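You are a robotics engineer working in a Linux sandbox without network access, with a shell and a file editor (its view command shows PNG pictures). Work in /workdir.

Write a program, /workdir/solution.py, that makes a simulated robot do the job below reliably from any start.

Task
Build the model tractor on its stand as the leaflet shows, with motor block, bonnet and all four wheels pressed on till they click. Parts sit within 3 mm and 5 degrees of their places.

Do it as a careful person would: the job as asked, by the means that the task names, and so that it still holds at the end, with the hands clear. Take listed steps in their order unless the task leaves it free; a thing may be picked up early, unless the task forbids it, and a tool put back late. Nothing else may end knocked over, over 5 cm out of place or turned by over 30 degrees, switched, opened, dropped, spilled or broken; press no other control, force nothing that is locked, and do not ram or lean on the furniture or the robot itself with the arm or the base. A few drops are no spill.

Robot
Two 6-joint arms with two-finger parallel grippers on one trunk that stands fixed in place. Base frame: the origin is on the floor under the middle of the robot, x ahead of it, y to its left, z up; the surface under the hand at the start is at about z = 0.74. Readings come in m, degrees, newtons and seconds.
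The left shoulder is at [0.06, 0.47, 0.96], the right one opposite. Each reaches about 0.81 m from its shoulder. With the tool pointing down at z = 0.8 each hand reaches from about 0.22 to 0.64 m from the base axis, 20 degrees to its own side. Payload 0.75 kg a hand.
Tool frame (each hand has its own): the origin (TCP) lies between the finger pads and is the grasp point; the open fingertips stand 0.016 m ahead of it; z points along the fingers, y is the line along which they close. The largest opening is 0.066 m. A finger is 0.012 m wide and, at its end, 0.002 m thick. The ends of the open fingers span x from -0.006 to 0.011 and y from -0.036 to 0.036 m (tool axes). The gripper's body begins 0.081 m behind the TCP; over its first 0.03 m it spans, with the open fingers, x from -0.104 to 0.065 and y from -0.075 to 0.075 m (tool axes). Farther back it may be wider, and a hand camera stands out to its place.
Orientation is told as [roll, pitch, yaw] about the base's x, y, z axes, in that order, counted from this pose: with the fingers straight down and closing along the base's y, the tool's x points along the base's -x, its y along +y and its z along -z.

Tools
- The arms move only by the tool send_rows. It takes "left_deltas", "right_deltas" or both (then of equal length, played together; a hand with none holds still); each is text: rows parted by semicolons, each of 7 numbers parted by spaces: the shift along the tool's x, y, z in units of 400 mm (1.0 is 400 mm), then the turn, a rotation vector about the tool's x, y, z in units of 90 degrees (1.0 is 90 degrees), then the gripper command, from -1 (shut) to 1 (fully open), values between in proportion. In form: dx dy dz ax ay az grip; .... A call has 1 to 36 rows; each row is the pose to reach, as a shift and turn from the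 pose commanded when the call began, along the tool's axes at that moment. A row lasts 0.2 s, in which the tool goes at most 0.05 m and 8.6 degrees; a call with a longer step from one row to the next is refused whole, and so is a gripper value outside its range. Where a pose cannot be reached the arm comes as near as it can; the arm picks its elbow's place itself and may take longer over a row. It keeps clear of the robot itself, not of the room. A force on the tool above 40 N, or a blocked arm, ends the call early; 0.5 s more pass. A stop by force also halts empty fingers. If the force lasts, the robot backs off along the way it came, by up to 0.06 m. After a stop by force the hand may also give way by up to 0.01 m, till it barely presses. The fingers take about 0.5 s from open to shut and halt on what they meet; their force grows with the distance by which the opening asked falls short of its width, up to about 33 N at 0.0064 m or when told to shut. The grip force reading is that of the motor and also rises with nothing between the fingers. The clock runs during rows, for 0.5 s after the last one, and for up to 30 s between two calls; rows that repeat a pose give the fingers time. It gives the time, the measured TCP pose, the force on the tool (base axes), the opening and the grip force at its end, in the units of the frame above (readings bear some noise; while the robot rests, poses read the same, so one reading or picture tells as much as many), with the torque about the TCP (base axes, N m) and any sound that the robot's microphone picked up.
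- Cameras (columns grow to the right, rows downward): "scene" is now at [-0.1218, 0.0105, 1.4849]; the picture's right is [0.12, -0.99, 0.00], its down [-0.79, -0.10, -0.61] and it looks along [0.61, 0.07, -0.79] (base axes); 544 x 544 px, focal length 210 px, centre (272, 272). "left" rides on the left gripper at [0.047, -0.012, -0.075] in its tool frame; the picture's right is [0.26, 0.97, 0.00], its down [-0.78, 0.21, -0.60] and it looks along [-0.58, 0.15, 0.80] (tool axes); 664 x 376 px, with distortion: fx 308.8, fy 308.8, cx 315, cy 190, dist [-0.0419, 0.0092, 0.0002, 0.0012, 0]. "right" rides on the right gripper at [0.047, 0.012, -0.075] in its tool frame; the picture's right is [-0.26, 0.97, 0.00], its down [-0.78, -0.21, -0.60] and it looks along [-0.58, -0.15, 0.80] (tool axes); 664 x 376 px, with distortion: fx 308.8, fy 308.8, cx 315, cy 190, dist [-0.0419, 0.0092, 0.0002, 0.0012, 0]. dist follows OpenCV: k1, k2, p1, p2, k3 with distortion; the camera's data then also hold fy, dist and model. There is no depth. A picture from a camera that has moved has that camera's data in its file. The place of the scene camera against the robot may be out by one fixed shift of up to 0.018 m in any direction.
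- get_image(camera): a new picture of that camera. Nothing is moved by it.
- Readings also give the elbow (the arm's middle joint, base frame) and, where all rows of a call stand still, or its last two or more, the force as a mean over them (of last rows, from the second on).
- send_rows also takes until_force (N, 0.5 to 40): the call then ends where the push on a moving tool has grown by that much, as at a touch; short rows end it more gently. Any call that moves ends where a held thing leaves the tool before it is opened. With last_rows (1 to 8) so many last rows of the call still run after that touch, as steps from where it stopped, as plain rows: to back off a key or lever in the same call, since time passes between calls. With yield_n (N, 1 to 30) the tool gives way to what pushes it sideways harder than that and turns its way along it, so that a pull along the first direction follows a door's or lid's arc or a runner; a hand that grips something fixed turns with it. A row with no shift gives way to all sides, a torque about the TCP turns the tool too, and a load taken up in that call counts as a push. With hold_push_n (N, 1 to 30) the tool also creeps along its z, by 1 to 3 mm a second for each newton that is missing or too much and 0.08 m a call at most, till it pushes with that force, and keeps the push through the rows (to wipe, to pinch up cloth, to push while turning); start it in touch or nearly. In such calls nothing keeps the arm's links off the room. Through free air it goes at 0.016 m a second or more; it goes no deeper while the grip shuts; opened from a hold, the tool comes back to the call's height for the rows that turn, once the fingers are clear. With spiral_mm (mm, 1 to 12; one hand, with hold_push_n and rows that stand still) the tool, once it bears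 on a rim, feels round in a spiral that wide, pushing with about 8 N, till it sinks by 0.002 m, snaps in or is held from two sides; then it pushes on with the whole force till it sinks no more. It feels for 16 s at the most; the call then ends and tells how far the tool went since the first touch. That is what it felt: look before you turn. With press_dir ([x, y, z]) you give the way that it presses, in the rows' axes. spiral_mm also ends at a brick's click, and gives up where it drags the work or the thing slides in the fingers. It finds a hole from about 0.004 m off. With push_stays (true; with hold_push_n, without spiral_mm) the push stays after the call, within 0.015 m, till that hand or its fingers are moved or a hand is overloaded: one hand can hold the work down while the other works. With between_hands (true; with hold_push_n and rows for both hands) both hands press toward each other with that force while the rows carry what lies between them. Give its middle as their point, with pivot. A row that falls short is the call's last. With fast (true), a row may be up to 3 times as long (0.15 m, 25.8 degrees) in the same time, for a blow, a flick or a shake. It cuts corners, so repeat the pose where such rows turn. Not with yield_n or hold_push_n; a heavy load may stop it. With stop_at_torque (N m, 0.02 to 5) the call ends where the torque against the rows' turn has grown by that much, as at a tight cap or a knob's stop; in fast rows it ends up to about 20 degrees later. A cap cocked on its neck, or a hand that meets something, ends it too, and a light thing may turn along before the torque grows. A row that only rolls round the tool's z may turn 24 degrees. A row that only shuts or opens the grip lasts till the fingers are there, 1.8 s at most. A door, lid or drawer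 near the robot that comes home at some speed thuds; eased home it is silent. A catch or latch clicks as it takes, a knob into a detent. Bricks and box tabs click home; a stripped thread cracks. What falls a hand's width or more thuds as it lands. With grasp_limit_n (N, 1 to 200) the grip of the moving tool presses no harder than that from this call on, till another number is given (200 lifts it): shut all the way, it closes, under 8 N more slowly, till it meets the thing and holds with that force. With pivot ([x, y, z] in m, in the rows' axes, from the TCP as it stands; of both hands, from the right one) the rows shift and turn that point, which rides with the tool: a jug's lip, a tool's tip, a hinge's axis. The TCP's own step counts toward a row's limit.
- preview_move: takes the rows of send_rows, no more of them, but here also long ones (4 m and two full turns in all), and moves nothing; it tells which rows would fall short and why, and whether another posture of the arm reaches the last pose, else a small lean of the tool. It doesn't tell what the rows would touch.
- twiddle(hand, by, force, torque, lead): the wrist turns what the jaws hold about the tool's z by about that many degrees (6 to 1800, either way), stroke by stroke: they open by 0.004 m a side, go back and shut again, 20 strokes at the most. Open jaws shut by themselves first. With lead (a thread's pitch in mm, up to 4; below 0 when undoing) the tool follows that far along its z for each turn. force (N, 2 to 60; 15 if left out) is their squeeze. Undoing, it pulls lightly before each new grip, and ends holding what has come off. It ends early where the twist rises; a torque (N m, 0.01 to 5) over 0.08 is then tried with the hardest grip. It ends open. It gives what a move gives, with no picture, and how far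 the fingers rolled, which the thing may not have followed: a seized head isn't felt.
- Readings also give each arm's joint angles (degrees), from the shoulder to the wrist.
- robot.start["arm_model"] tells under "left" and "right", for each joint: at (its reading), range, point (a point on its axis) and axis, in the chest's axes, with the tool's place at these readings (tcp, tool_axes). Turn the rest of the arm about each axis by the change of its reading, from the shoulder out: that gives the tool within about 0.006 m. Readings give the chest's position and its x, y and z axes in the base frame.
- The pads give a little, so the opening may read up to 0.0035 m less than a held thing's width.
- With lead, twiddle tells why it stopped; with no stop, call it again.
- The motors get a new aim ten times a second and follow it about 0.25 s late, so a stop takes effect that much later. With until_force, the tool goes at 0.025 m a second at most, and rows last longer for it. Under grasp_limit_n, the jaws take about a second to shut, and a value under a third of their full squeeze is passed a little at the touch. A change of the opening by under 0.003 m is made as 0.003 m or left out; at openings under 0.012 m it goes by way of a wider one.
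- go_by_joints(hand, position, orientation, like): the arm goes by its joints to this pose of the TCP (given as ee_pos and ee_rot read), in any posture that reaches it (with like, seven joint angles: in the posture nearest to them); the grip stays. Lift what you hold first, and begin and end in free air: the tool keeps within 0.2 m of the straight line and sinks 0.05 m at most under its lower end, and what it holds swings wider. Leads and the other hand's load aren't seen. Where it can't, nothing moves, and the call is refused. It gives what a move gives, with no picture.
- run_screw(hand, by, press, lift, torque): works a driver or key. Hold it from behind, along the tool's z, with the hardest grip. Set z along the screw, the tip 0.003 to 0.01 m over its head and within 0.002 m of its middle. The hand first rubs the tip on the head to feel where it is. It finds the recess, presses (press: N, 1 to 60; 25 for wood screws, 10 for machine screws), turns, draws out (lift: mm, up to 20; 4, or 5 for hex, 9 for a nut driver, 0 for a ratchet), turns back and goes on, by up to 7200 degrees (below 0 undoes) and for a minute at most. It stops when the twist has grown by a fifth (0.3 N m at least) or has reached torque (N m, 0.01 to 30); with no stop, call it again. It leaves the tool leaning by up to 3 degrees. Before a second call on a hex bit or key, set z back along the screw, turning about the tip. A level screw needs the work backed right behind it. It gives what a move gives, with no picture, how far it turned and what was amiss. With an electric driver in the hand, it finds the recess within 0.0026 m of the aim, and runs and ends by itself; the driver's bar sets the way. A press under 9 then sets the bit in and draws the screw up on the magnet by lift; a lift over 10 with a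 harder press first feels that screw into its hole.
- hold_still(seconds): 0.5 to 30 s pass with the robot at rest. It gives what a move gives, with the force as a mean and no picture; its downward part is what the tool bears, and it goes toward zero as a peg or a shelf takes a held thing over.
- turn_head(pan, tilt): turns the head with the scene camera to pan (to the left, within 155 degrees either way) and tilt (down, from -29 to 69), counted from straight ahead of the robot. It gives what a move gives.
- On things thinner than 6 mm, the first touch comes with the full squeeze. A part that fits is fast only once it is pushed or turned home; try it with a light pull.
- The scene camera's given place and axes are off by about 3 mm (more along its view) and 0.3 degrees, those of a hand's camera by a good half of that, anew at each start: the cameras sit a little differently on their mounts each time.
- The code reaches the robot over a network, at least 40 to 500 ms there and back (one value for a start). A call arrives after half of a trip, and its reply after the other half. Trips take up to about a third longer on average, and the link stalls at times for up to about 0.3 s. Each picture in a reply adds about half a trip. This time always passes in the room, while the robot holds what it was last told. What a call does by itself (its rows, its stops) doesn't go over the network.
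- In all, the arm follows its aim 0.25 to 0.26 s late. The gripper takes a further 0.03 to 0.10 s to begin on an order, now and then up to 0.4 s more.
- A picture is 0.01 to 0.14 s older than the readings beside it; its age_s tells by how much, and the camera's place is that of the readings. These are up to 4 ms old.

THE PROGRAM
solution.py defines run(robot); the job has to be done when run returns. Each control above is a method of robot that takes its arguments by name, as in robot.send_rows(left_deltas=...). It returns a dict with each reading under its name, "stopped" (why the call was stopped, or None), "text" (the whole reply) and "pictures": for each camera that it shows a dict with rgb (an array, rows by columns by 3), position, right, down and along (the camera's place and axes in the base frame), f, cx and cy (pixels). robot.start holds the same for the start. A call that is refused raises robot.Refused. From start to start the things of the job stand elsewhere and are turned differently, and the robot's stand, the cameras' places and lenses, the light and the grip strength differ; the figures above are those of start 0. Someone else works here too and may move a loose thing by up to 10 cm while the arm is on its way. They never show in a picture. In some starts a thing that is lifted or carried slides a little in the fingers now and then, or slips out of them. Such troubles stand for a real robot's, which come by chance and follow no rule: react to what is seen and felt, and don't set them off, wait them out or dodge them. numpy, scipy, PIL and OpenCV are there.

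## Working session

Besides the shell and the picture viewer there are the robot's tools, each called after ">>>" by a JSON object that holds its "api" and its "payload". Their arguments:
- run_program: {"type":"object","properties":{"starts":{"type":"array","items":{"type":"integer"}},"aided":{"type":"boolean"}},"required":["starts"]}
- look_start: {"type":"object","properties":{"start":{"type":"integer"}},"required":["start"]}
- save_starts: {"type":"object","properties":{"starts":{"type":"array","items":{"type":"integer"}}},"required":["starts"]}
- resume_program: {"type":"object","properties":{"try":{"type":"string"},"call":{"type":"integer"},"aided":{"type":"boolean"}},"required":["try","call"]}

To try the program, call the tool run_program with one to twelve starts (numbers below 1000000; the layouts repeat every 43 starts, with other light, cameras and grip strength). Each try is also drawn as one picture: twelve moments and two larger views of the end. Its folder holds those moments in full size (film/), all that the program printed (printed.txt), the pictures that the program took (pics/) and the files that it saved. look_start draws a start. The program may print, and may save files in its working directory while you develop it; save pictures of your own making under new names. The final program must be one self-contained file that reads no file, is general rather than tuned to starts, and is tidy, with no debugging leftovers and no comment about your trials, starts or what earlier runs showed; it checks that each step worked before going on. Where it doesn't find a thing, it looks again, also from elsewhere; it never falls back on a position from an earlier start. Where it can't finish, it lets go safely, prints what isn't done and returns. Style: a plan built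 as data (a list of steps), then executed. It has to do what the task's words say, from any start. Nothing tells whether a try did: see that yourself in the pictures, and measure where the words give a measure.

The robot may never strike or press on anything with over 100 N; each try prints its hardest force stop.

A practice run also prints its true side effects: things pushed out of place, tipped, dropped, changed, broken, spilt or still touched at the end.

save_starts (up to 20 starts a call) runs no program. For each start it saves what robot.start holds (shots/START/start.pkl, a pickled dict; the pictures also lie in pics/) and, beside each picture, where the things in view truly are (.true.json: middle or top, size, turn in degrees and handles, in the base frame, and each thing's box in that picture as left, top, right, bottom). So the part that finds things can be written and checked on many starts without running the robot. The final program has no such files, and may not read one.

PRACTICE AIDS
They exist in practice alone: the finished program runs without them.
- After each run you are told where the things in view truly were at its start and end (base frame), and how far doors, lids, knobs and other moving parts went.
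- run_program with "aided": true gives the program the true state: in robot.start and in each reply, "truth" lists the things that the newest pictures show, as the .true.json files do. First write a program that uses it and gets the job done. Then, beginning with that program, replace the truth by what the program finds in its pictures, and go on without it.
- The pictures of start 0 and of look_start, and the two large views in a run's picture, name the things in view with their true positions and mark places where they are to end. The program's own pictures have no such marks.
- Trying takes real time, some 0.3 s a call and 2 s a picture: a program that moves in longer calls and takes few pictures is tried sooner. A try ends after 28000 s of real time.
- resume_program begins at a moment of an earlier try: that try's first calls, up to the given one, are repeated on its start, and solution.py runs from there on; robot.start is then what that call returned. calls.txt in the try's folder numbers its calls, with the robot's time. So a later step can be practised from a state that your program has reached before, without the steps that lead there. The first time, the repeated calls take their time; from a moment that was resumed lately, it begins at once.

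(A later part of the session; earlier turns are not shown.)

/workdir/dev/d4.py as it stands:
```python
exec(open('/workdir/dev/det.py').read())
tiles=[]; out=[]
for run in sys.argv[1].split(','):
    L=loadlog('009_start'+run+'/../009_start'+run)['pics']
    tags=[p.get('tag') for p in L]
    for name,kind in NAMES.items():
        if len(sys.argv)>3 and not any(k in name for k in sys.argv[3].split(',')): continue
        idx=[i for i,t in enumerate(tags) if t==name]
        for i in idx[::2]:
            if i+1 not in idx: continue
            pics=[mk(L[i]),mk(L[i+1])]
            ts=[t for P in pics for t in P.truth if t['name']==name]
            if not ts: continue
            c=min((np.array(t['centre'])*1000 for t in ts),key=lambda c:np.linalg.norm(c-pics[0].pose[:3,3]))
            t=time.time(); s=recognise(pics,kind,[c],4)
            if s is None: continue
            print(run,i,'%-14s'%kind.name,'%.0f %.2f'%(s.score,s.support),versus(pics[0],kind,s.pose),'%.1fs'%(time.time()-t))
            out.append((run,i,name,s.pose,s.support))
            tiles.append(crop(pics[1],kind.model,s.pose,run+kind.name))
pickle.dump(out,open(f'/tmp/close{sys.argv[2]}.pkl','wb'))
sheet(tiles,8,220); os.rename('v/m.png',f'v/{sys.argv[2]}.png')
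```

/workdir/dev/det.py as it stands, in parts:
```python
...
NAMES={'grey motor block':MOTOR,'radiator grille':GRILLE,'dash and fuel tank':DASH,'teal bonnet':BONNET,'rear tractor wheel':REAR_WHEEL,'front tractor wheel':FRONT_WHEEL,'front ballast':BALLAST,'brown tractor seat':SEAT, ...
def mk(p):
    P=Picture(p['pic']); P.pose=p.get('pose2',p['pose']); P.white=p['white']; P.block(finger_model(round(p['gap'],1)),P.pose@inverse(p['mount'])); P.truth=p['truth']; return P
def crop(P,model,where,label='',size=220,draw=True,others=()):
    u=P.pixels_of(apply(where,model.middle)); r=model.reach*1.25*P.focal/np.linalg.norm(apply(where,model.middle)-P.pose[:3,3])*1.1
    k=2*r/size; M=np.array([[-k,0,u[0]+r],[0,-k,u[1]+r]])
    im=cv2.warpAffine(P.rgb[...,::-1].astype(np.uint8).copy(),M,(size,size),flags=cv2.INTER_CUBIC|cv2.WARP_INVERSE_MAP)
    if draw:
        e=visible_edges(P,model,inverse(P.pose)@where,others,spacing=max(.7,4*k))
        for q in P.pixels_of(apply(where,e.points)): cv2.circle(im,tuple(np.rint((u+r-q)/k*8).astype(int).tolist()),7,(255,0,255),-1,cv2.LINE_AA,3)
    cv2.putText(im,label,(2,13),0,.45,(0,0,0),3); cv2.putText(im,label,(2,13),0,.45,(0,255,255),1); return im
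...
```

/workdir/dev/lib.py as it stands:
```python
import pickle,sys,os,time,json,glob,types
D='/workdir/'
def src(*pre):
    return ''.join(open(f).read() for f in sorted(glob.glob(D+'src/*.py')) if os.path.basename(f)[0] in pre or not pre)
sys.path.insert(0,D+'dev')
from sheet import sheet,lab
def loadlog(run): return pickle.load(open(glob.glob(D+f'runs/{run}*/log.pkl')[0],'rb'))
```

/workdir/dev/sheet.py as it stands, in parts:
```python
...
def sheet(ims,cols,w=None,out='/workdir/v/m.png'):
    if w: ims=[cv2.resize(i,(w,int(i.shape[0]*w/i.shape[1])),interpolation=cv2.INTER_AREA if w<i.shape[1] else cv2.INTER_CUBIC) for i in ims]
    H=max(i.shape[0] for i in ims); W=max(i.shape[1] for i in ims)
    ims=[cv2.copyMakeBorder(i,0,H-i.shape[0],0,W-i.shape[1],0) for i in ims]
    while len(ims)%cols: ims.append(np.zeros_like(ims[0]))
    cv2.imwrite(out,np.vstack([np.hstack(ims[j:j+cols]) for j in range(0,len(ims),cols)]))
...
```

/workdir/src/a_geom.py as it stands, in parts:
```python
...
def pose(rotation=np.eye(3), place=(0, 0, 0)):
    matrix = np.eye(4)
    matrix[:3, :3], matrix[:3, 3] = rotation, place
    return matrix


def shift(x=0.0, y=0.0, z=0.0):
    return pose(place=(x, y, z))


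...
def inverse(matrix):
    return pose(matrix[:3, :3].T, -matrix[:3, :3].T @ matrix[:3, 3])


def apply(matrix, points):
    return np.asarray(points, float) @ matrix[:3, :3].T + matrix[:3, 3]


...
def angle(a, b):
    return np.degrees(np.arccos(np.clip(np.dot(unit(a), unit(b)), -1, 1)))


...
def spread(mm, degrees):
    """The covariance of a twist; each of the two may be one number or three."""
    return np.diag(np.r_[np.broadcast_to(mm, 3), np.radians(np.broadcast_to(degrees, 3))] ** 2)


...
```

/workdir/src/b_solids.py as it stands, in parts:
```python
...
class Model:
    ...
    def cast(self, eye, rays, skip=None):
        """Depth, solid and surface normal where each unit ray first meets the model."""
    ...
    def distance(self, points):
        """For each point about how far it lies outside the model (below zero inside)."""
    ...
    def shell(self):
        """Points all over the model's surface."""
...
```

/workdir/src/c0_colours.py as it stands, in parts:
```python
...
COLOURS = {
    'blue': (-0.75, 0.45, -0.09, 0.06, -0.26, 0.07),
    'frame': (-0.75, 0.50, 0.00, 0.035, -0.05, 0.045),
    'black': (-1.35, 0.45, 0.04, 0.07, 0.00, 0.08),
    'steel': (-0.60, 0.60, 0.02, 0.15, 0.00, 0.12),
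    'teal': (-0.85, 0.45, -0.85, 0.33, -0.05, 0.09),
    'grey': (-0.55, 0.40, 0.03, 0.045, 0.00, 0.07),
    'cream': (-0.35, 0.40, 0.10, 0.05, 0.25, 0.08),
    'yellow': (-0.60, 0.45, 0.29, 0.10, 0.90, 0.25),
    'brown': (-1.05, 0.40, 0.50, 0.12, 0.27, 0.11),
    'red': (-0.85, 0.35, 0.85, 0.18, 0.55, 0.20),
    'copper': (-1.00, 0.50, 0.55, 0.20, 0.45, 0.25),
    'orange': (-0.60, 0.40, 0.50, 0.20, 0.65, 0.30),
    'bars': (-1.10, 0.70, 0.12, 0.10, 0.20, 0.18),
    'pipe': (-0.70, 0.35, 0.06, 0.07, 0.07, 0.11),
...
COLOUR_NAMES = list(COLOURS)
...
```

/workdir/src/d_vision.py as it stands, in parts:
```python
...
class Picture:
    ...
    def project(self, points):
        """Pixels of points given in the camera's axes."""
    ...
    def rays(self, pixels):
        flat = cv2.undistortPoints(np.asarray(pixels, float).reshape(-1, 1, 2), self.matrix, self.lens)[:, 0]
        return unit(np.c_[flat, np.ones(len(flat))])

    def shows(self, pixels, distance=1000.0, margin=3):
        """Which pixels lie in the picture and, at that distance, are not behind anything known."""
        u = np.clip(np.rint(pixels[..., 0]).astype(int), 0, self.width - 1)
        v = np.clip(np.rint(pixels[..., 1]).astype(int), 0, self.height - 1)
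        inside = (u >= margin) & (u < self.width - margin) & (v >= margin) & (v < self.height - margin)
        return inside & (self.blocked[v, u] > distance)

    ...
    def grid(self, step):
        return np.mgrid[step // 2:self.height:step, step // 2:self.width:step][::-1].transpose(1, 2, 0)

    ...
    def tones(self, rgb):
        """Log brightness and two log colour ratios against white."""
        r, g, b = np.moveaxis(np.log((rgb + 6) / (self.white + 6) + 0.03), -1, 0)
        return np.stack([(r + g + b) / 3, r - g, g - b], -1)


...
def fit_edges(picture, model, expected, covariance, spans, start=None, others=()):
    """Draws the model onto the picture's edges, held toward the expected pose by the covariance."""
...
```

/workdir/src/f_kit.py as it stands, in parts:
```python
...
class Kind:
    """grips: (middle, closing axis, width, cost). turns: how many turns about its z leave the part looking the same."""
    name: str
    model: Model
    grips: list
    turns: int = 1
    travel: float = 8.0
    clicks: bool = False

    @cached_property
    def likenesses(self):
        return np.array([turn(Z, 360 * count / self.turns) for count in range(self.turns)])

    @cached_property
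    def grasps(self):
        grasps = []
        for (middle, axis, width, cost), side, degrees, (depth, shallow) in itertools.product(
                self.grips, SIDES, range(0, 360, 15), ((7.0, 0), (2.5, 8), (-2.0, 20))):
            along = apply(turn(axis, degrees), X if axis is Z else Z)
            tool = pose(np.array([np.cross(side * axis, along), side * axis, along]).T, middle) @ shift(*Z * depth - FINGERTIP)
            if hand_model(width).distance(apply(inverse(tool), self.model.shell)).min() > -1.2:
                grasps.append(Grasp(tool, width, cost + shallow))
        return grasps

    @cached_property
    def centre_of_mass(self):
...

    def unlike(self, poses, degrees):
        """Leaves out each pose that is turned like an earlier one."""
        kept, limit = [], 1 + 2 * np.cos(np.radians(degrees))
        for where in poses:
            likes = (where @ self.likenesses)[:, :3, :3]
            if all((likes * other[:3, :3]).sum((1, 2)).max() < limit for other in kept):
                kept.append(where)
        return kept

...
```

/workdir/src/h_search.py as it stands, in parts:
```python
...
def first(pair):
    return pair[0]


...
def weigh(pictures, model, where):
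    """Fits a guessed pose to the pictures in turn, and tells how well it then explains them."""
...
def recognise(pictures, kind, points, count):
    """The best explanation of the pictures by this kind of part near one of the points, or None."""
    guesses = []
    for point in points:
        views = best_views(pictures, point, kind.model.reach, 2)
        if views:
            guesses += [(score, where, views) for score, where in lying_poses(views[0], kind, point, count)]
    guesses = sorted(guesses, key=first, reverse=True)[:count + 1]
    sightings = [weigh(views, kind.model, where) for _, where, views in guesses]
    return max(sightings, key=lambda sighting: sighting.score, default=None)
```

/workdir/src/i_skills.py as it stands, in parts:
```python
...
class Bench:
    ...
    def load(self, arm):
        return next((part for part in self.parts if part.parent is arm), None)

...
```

```bash
cd /workdir && cat > dev/d5.py <<'EOF'
exec(open('/workdir/dev/det.py').read())
out=pickle.load(open('/tmp/closea.pkl','rb'))+pickle.load(open('/tmp/closeb.pkl','rb'))
S={}
for run in sorted({o[0] for o in out}):
    L=loadlog('009_start'+run+'/../009_start'+run)['pics']
    for _,i,name,where,sup in [o for o in out if o[0]==run and o[4]>.24]:
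        m=NAMES[name].model
        for j in(i,i+1):
            P=mk(L[j]); f=fit_edges(P,m,inverse(P.pose)@where,spread(2,2),(3,2,2))
            g=P.grid(1).reshape(-1,2); u=P.project(apply(f.in_camera,m.middle)); g=g[(abs(g-u)<110).all(1)]; g=g[P.shows(g)]
            _,hit,_=m.cast(inverse(f.in_camera)[:3,3],P.rays(g)@f.in_camera[:3,:3])
            lab_=np.full(P.rgb.shape[:2],-1); lab_[g[:,1],g[:,0]]=np.where(hit<0,-1,m.colours[hit]); T=P.tones(cv2.blur(P.rgb,(2,2)))
            for c in np.unique(m.colours):
                k=cv2.erode((lab_==c).astype(np.uint8),np.ones((3,3)))>0
                if k.sum()>5: S.setdefault((COLOUR_NAMES[c],name),[]).append(T[k][np.random.randint(0,k.sum(),200)])
tiles=[]
for (c,n),v in sorted(S.items()):
    v=np.vstack(v); lo,md,hi=np.percentile(v,[10,50,90],axis=0)
    print('%-7s %-20s'%(c,n),' '.join('%5.2f %4.2f'%((a+b)/2,(b-a)/2.56) for a,b in zip(lo,hi)),'  was',COLOURS[c])
EOF
python3 dev/d5.py; cat > dev/d6.py <<'EOF'
exec(open('/workdir/dev/det.py').read())
out=pickle.load(open('/tmp/closea.pkl','rb'))+pickle.load(open('/tmp/closeb.pkl','rb'))
tiles=[]
for run,i,name,where,sup in out:
    if sys.argv[1] in name and run in sys.argv[2].split(','):
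        L=loadlog('009_start'+run+'/../009_start'+run)['pics']
        for j in(i,i+1):
            P=mk(L[j]); m=NAMES[name].model; f=fit_edges(P,m,inverse(P.pose)@where,spread(2,2),(3,2,2))
            tiles+=[crop(P,m,P.pose@f.in_camera,run,440,d) for d in(0,1)]
sheet(tiles,4,440)
EOF
python3 dev/d6.py bonnet 3,5,35
```

```text
bars    dash and fuel tank   -0.77 0.36  0.07 0.07  0.20 0.09   was (-1.1, 0.7, 0.12, 0.1, 0.2, 0.18)
bars    radiator grille      -0.72 0.28  0.17 0.04  0.32 0.11   was (-1.1, 0.7, 0.12, 0.1, 0.2, 0.18)
black   brown tractor seat   -1.48 0.31  0.13 0.08  0.17 0.13   was (-1.35, 0.45, 0.04, 0.07, 0.0, 0.08)
black   dash and fuel tank   -1.40 0.58 -0.13 0.14  0.00 0.05   was (-1.35, 0.45, 0.04, 0.07, 0.0, 0.08)
black   front tractor wheel  -1.59 0.28  0.06 0.04  0.05 0.08   was (-1.35, 0.45, 0.04, 0.07, 0.0, 0.08)
black   grey motor block     -0.98 0.31  0.01 0.02 -0.04 0.02   was (-1.35, 0.45, 0.04, 0.07, 0.0, 0.08)
black   radiator grille      -1.31 0.34  0.13 0.06  0.14 0.12   was (-1.35, 0.45, 0.04, 0.07, 0.0, 0.08)
black   rear tractor wheel   -1.57 0.27  0.04 0.03  0.01 0.05   was (-1.35, 0.45, 0.04, 0.07, 0.0, 0.08)
black   roll bar             -1.28 0.35  0.10 0.06  0.10 0.12   was (-1.35, 0.45, 0.04, 0.07, 0.0, 0.08)
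black   steering wheel       -0.94 0.39  0.09 0.05  0.08 0.08   was (-1.35, 0.45, 0.04, 0.07, 0.0, 0.08)
black   teal bonnet          -0.51 0.24 -0.81 0.43 -0.06 0.02   was (-1.35, 0.45, 0.04, 0.07, 0.0, 0.08)
brown   brown tractor seat   -1.09 0.34  0.44 0.09  0.24 0.10   was (-1.05, 0.4, 0.5, 0.12, 0.27, 0.11)
copper  grey motor block     -1.07 0.24  0.36 0.10  0.24 0.12   was (-1.0, 0.5, 0.55, 0.2, 0.45, 0.25)
cream   front tractor wheel  -0.82 0.27  0.12 0.03  0.27 0.07   was (-0.35, 0.4, 0.1, 0.05, 0.25, 0.08)
cream   grey motor block     -0.05 0.13  0.03 0.03  0.13 0.03   was (-0.35, 0.4, 0.1, 0.05, 0.25, 0.08)
cream   radiator grille      -0.30 0.30  0.10 0.06  0.22 0.08   was (-0.35, 0.4, 0.1, 0.05, 0.25, 0.08)
cream   rear tractor wheel   -0.54 0.36  0.10 0.02  0.24 0.06   was (-0.35, 0.4, 0.1, 0.05, 0.25, 0.08)
cream   teal bonnet          -0.67 0.30  0.08 0.04  0.24 0.07   was (-0.35, 0.4, 0.1, 0.05, 0.25, 0.08)
grey    grey motor block     -0.50 0.27  0.04 0.04  0.02 0.06   was (-0.55, 0.4, 0.03, 0.045, 0.0, 0.07)
orange  mudguard             -0.53 0.20  0.26 0.14  0.30 0.14   was (-0.6, 0.4, 0.5, 0.2, 0.65, 0.3)
pipe    exhaust stack        -0.66 0.21  0.08 0.07  0.11 0.11   was (-0.7, 0.35, 0.06, 0.07, 0.07, 0.11)
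red     air cleaner          -0.86 0.38  0.70 0.13  0.40 0.15   was (-0.85, 0.35, 0.85, 0.18, 0.55, 0.2)
steel   dash and fuel tank   -0.65 0.49  0.04 0.05  0.08 0.08   was (-0.6, 0.6, 0.02, 0.15, 0.0, 0.12)
steel   grey motor block     -0.46 0.38  0.06 0.05  0.07 0.08   was (-0.6, 0.6, 0.02, 0.15, 0.0, 0.12)
steel   teal bonnet          -0.74 0.21 -0.32 0.22  0.01 0.05   was (-0.6, 0.6, 0.02, 0.15, 0.0, 0.12)
teal    dash and fuel tank   -0.73 0.47 -0.48 0.30  0.04 0.09   was (-0.85, 0.45, -0.85, 0.33, -0.05, 0.09)
teal    mudguard             -0.84 0.43 -0.75 0.39 -0.02 0.04   was (-0.85, 0.45, -0.85, 0.33, -0.05, 0.09)
teal    teal bonnet          -0.64 0.31 -0.74 0.37 -0.02 0.05   was (-0.85, 0.45, -0.85, 0.33, -0.05, 0.09)
yellow  front ballast        -0.68 0.33  0.27 0.08  0.91 0.27   was (-0.6, 0.45, 0.29, 0.1, 0.9, 0.25)
```

View /workdir/v/m.png

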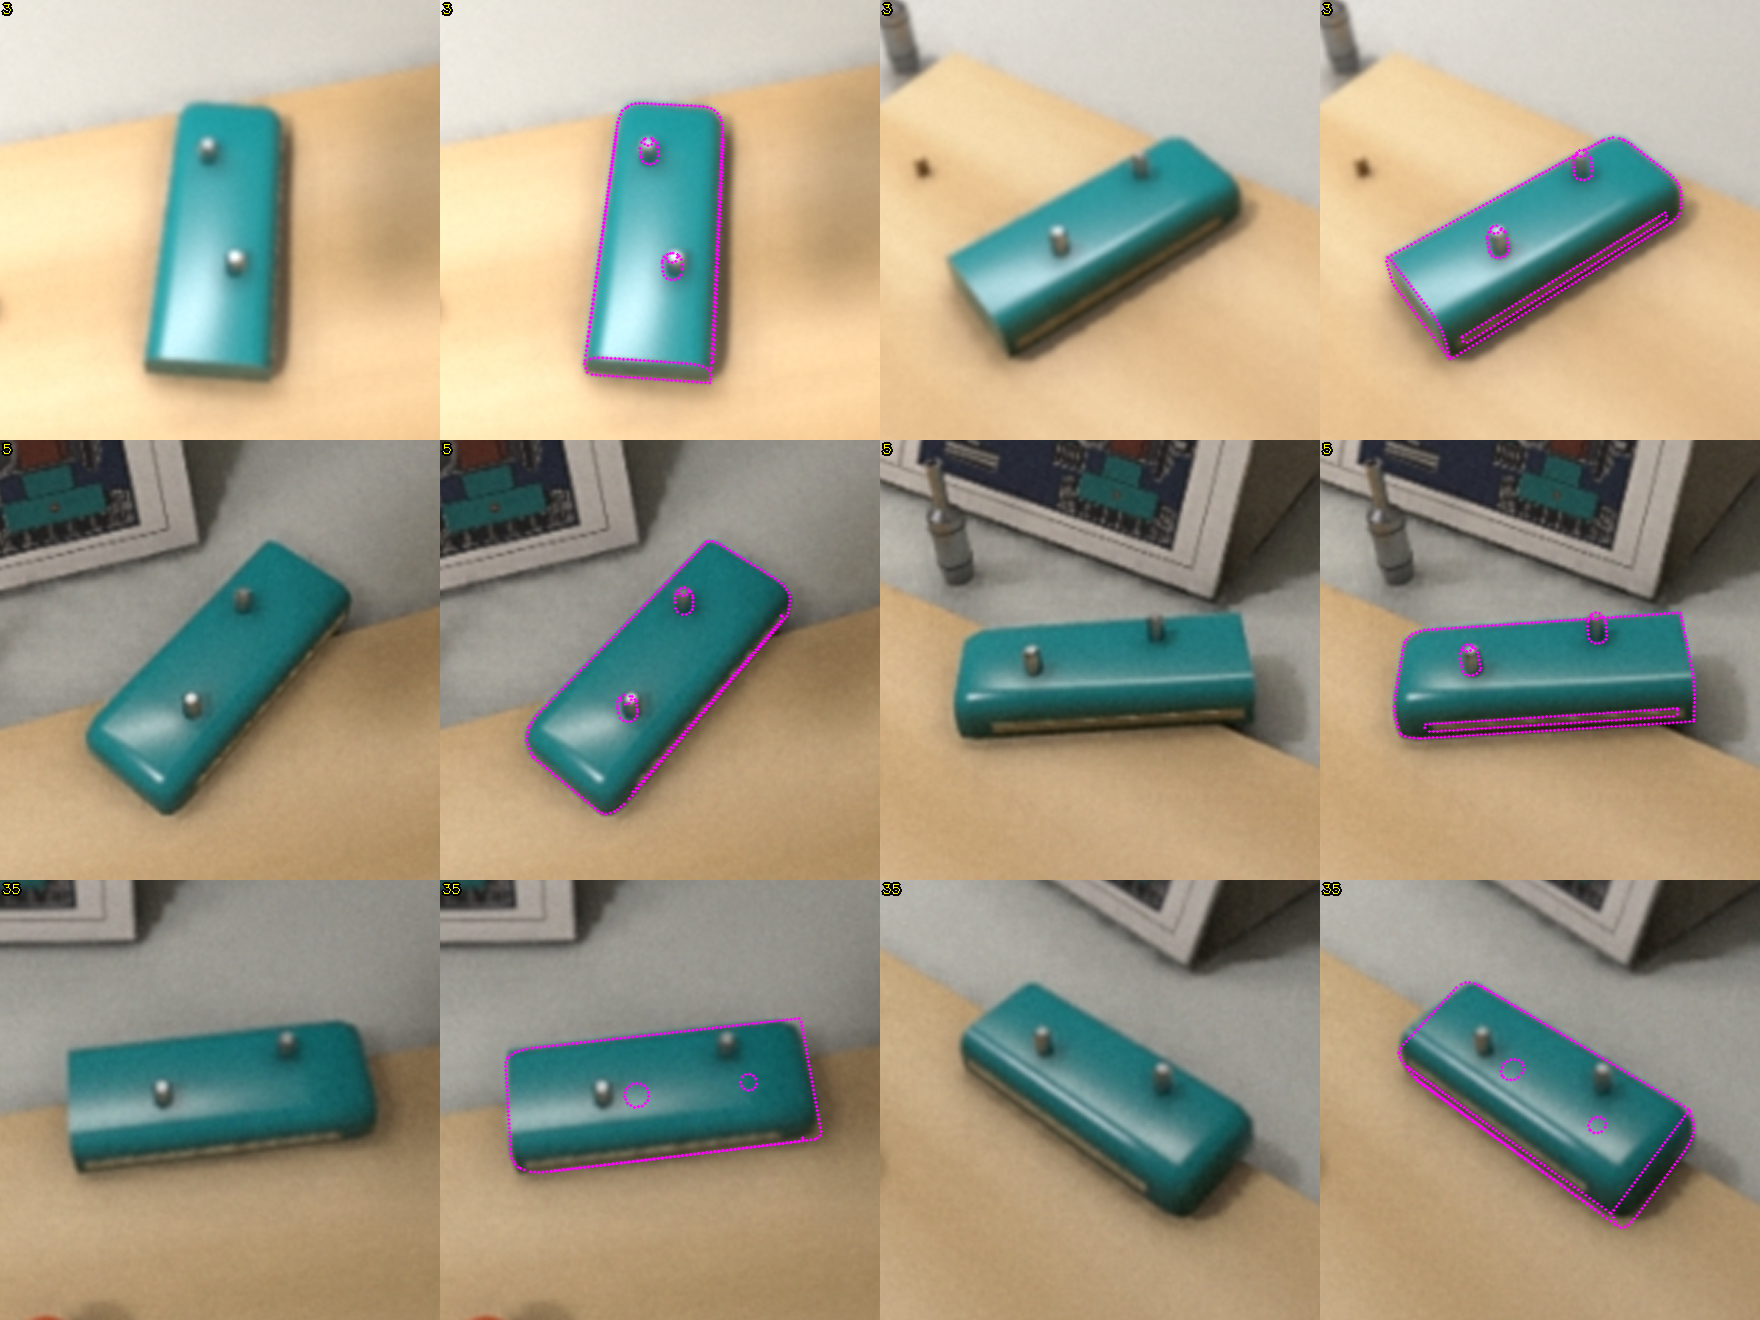

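```bash
cd /workdir && python3 - <<'EOF'
p='/workdir/src/c0_colours.py'; s=open(p).read()
s=s.replace("'black': (-1.35, 0.45, 0.04, 0.07, 0.00, 0.08)","'black': (-1.40, 0.45, 0.07, 0.07, 0.05, 0.10)")
s=s.replace("'steel': (-0.60, 0.60, 0.02, 0.15, 0.00, 0.12)","'steel': (-0.60, 0.55, 0.02, 0.11, 0.05, 0.10)")
s=s.replace("'teal': (-0.85, 0.45, -0.85, 0.33, -0.05, 0.09)","'teal': (-0.80, 0.45, -0.70, 0.30, -0.02, 0.06)")
s=s.replace("(-1.05, 0.40, 0.50, 0.12, 0.27, 0.11)","(-1.08, 0.40, 0.44, 0.11, 0.22, 0.11)").replace("(-0.85, 0.35, 0.85, 0.18, 0.55, 0.20)","(-0.85, 0.40, 0.75, 0.16, 0.45, 0.18)")
s=s.replace("(-1.00, 0.50, 0.55, 0.20, 0.45, 0.25)","(-1.05, 0.35, 0.40, 0.14, 0.28, 0.16)").replace("(-0.60, 0.40, 0.50, 0.20, 0.65, 0.30)","(-0.55, 0.35, 0.30, 0.18, 0.38, 0.22)")
s=s.replace("(-1.10, 0.70, 0.12, 0.10, 0.20, 0.18)","(-1.00, 0.50, 0.11, 0.08, 0.20, 0.15)").replace("'cream': (-0.35, 0.40,","'cream': (-0.45, 0.42,").replace("'grey': (-0.55, 0.40, 0.03, 0.045, 0.00, 0.07)","'grey': (-0.52, 0.35, 0.035, 0.045, 0.01, 0.07)")
open(p,'w').write(s)
p='/workdir/src/f_kit.py'; s=open(p).read()
s=s.replace('''    def unlike(''','''    @cached_property
    def flips(self):
        """The turns about its middle after which the part fills much the same space and may be mistaken for itself."""
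        body = self.model.shell[::5]
        turns = [shift(*self.centre_of_mass) @ pose(turned) @ shift(*-self.centre_of_mass)
                 for turned in Rotation.create_group('O').as_matrix()]
        return self.unlike([flip for flip in turns if np.mean(self.model.distance(apply(flip, body)) > 3) < 0.25], 10)

    def unlike(''')
open(p,'w').write(s)
p='/workdir/src/h_search.py'; s=open(p).read()
s=s.replace('''    return max(sightings, key=lambda sighting: sighting.score, default=None)
''','''    return max(sightings, key=lambda sighting: sighting.score, default=None)


def right_way_round(pictures, kind, where):
    """The sightings for all the ways in which the part could fill this place, the best first."""
    return sorted((weigh(pictures, kind.model, where @ flip) for flip in kind.flips), key=lambda sighting: -sighting.score)
''')
open(p,'w').write(s)
p='/workdir/dev/d4.py'; s=open(p).read()
s=s.replace("            if s is None: continue\n","            if s is None: continue\n            R=right_way_round(pics,kind,s.pose); s=R[0]\n").replace("'%.1fs'%(time.time()-t))","'%.1fs'%(time.time()-t),['%.0f/%.2f/%.0f'%(r.score,r.support,angle(r.pose[:3,2],Z)) for r in R[1:4]])")
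open(p,'w').write(s)
EOF
export OMP_NUM_THREADS=1 OPENBLAS_NUM_THREADS=1; python3 dev/d4.py 3,20,39 a > /tmp/a.txt & sleep 3; python3 dev/d4.py 5,8,35 b >/tmp/b.txt; wait; cat /tmp/a.txt /tmp/b.txt | sort -k3,3 -s | grep -v "mudg\|air\|steer\|roll\|exh"
```

```text
3 44 ballast        2502 0.44 d [-5.5  2.7  1.2] tilt 3/0 dyaw 179 1.9s ['2321/0.45/93', '2178/0.42/88', '1841/0.38/177']
20 44 ballast        3042 0.48 d [ 3.3 -5.  -0.9] tilt 2/0 dyaw -2 1.7s ['2624/0.40/92', '2474/0.37/89', '2284/0.34/177']
39 46 ballast        3499 0.56 d [ 8.6 -7.4 -0.2] tilt 0/0 dyaw -0 1.6s ['2936/0.49/91', '2845/0.48/90', '2519/0.41/179']
5 46 ballast        3219 0.51 d [ 0.2  2.5 -0.5] tilt 1/0 dyaw 1 1.8s ['2805/0.45/91', '2766/0.44/89', '2421/0.39/178']
8 46 ballast        3345 0.56 d [ 3.  -3.2 -1.4] tilt 20/21 dyaw 3 2.0s ['2916/0.47/81', '2700/0.45/99', '2607/0.44/160']
35 46 ballast        2842 0.46 d [ 4.7 -0.7 -0.3] tilt 2/0 dyaw 180 1.4s ['2638/0.44/92', '2490/0.42/89', '2263/0.37/177']
3 28 bonnet         4997 0.23 d [-1.4  3.1 -7.3] tilt 175/0 dyaw -179 2.7s ['4813/0.23/5', '4569/0.22/9', '3763/0.19/165']
20 28 bonnet         6959 0.40 d [-6.5 -9.   2. ] tilt 14/13 dyaw -1 3.2s ['6819/0.36/169', '6790/0.35/169', '6136/0.34/14']
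39 28 bonnet         6637 0.36 d [ -4.2 -10.5  -1.6] tilt 2/0 dyaw -0 2.5s ['6573/0.36/1', '6549/0.34/178', '6353/0.33/180']
5 28 bonnet         6877 0.33 d [2.8 4.6 0.7] tilt 1/0 dyaw 1 3.0s ['6170/0.25/172', '6041/0.25/173', '5994/0.28/5']
8 28 bonnet         6198 0.37 d [-4.4 -6.3  0.7] tilt 9/9 dyaw 0 2.4s ['5773/0.31/174', '5444/0.30/8', '5365/0.30/172']
35 28 bonnet         6200 0.33 d [-2.5 -2.8 -7.1] tilt 164/0 dyaw -179 2.8s ['6103/0.35/17', '5918/0.30/167', '4419/0.21/40']
3 40 dash           3142 0.39 d [-5.9  2.6  1.3] tilt 1/0 dyaw 0 2.7s ['2085/0.37/179', '1950/0.33/91', '1948/0.28/91']
20 40 dash           2047 0.29 d [ 4.4 -5.8 -1. ] tilt 1/0 dyaw -1 2.4s ['1521/0.25/179', '1516/0.24/90', '1452/0.26/90']
39 42 dash           3343 0.45 d [ 9.6 -4.8  0.2] tilt 22/20 dyaw 3 2.8s ['2646/0.41/104', '2573/0.40/161', '2193/0.32/156']
5 42 dash           3109 0.43 d [-0.9 -0.6  0.4] tilt 90/90 dyaw 10 2.8s ['2585/0.39/180', '2561/0.37/90', '2328/0.32/90']
8 42 dash           1646 0.25 d [ 4.1 -1.5 -4.1] tilt 88/0 dyaw -67 2.9s ['1538/0.25/92', '1535/0.23/95', '1368/0.23/98']
35 42 dash           3227 0.40 d [ 5.3 -2.  -2.1] tilt 91/86 dyaw -101 2.4s ['2593/0.33/92', '2401/0.30/93', '2158/0.25/94']
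3 52 front wheel    3504 0.47 d [-6.   1.4  0.3] tilt 92/90 dyaw -93 2.1s ['3423/0.47/88']
20 52 front wheel    3385 0.47 d [ 6.4 -4.4 -2.3] tilt 89/90 dyaw 88 1.4s ['3294/0.46/91']
39 32 front wheel    3053 0.39 d [-5.7 -6.1 -3.4] tilt 92/90 dyaw 87 1.2s ['3012/0.38/88']
39 53 front wheel    3580 0.48 d [10.3 -5.5 -0.1] tilt 89/90 dyaw 86 1.5s ['3555/0.48/91']
5 32 front wheel    3248 0.41 d [ 3.   2.1 -1. ] tilt 88/90 dyaw -91 2.2s ['3231/0.41/92']
5 54 front wheel    3718 0.54 d [-1.6  1.1 -0.4] tilt 91/90 dyaw -92 1.5s ['3664/0.53/89']
8 54 front wheel    3451 0.47 d [ 4.6 -1.8 -2.6] tilt 90/90 dyaw 89 1.4s ['3344/0.45/91']
35 54 front wheel    3767 0.52 d [ 3.4 -1.  -1.2] tilt 91/90 dyaw -91 1.3s ['3654/0.50/89']
3 38 grille         936 0.34 d [-5.1  2.7  0.1] tilt 0/0 dyaw 1 2.5s ['528/0.19/89', '497/0.19/91', '494/0.19/1']
20 38 grille         1119 0.31 d [ 2.6 -6.2 -0.8] tilt 2/0 dyaw -1 2.5s ['707/0.17/89', '603/0.14/99', '596/0.19/180']
39 40 grille         1220 0.32 d [ 6.3 -7.3 -0.4] tilt 1/0 dyaw -2 2.4s ['786/0.23/90', '742/0.21/90', '732/0.23/90']
5 40 grille         1205 0.23 d [-1.1  4.6  3.1] tilt 82/90 dyaw -17 2.9s ['1106/0.22/98', '947/0.20/87', '891/0.19/92']
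8 40 grille         1239 0.37 d [ 2.3 -2.9 -1.9] tilt 28/27 dyaw -4 2.5s ['811/0.23/60', '764/0.23/32', '724/0.21/147']
35 40 grille         1280 0.33 d [ 4.3 -0.3 -0.6] tilt 1/0 dyaw -0 2.5s ['827/0.20/91', '803/0.19/89', '775/0.19/1']
3 48 motor block    3416 0.36 d [-6.7  2.2  3.9] tilt 90/90 dyaw -177 3.4s ['1390/0.30/90', '924/0.21/85', '813/0.17/7']
20 48 motor block    3744 0.42 d [ 4.4 -6.3  1. ] tilt 121/122 dyaw 180 3.2s ['2007/0.32/120', '1357/0.23/52', '1287/0.20/53']
39 48 motor block    4977 0.50 d [ 8.6 -7.6  2.2] tilt 106/107 dyaw 142 3.2s ['2535/0.39/106', '1662/0.24/164', '1587/0.25/66']
5 50 motor block    1979 0.24 d [ 3.1  3.4 -0.9] tilt 103/90 dyaw 105 3.3s ['965/0.24/100', '797/0.21/79', '783/0.15/78']
8 50 motor block    3823 0.36 d [ 2.5 -3.5  1.3] tilt 90/90 dyaw -179 3.3s ['1777/0.31/91', '963/0.19/5', '949/0.18/7']
35 50 motor block    4399 0.43 d [ 3.1 -1.3  3. ] tilt 90/90 dyaw -180 3.3s ['1829/0.36/91', '1192/0.22/9', '1063/0.24/83']
3 30 rear wheel     8259 0.45 d [-1.4  3.6  3.3] tilt 90/90 dyaw 87 2.7s ['8198/0.44/90']
3 50 rear wheel     8012 0.49 d [-6.2  2.3  0.9] tilt 90/90 dyaw 86 1.5s ['7945/0.48/90']
20 30 rear wheel     8746 0.50 d [-6.6 -5.6  0.1] tilt 90/90 dyaw 86 2.0s ['8715/0.49/90']
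20 50 rear wheel     7697 0.48 d [ 5.2 -4.9 -0.7] tilt 90/90 dyaw -93 1.6s ['7652/0.47/90']
39 30 rear wheel     7937 0.45 d [-5.7 -7.4 -2.6] tilt 90/90 dyaw 85 1.4s ['7875/0.44/90']
39 50 rear wheel     7867 0.50 d [ 7.8 -6.5  1.6] tilt 90/90 dyaw -95 1.3s ['7710/0.49/90']
5 30 rear wheel     8040 0.45 d [ 3.5  3.8 -0.7] tilt 90/90 dyaw 86 2.9s ['7944/0.44/90']
5 52 rear wheel     7714 0.49 d [-1.2  3.6  0.6] tilt 90/90 dyaw 86 1.5s ['7699/0.50/90']
8 30 rear wheel     8102 0.44 d [-4.2 -4.  -0.6] tilt 91/90 dyaw -97 1.3s ['8089/0.44/89']
8 52 rear wheel     8337 0.53 d [ 3.4 -3.5 -1.4] tilt 90/90 dyaw -92 1.3s ['8333/0.53/90']
35 30 rear wheel     7860 0.45 d [-1.7 -1.5 -0.5] tilt 91/90 dyaw -93 1.5s ['6961/0.40/88']
35 52 rear wheel     7699 0.49 d [ 2.4 -1.1  0.4] tilt 90/90 dyaw -92 1.5s ['7631/0.49/90']
3 42 seat           3622 0.52 d [-6.8  3.3  1.5] tilt 2/0 dyaw 1 2.9s ['2207/0.37/8', '2098/0.36/2', '1487/0.24/3']
20 42 seat           1707 0.33 d [ 3.9 -3.1 -0.8] tilt 42/30 dyaw 28 2.8s ['1118/0.23/38', '907/0.21/44', '767/0.17/79']
39 44 seat           3229 0.55 d [ 4.7 -6.8 -0.7] tilt 2/0 dyaw -1 2.6s ['1400/0.28/2', '1382/0.28/8', '1244/0.30/2']
5 44 seat           4224 0.56 d [ 0.2  2.7 -0.2] tilt 2/0 dyaw 2 3.0s ['2023/0.31/7', '1880/0.30/23', '1557/0.22/1']
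8 44 seat           2516 0.45 d [ 2.2 -4.1 -1.9] tilt 2/0 dyaw -1 2.6s ['1293/0.24/7', '1192/0.22/2', '1034/0.22/11']
35 44 seat           3465 0.47 d [ 2.7 -1.9  1.6] tilt 145/144 dyaw 180 2.5s ['2506/0.40/142', '1540/0.29/149', '878/0.18/146']
```

```bash
cd /workdir && cat > dev/d6.py <<'EOF'
exec(open('/workdir/dev/det.py').read())
out=pickle.load(open('/tmp/closea.pkl','rb'))+pickle.load(open('/tmp/closeb.pkl','rb'))
tiles=[]
for run,i,name,where,sup in out:
    if any(a.split(':')[0]==run and a.split(':')[1] in name for a in sys.argv[1:]):
        L=loadlog('009_start'+run+'/../009_start'+run)['pics']
        for j in(i,i+1):
            P=mk(L[j]); m=NAMES[name].model; f=fit_edges(P,m,inverse(P.pose)@where,spread(2,2),(3,2,2))
            tiles+=[crop(P,m,P.pose@f.in_camera,run+' %.2f'%f.support,300,1)]
sheet(tiles,6,300)
EOF
python3 dev/d6.py 3:bonnet 35:bonnet 8:dash 5:motor 20:seat 5:grille 20:dash 39:bonnet 3:motor
```

```text
(no output)
```

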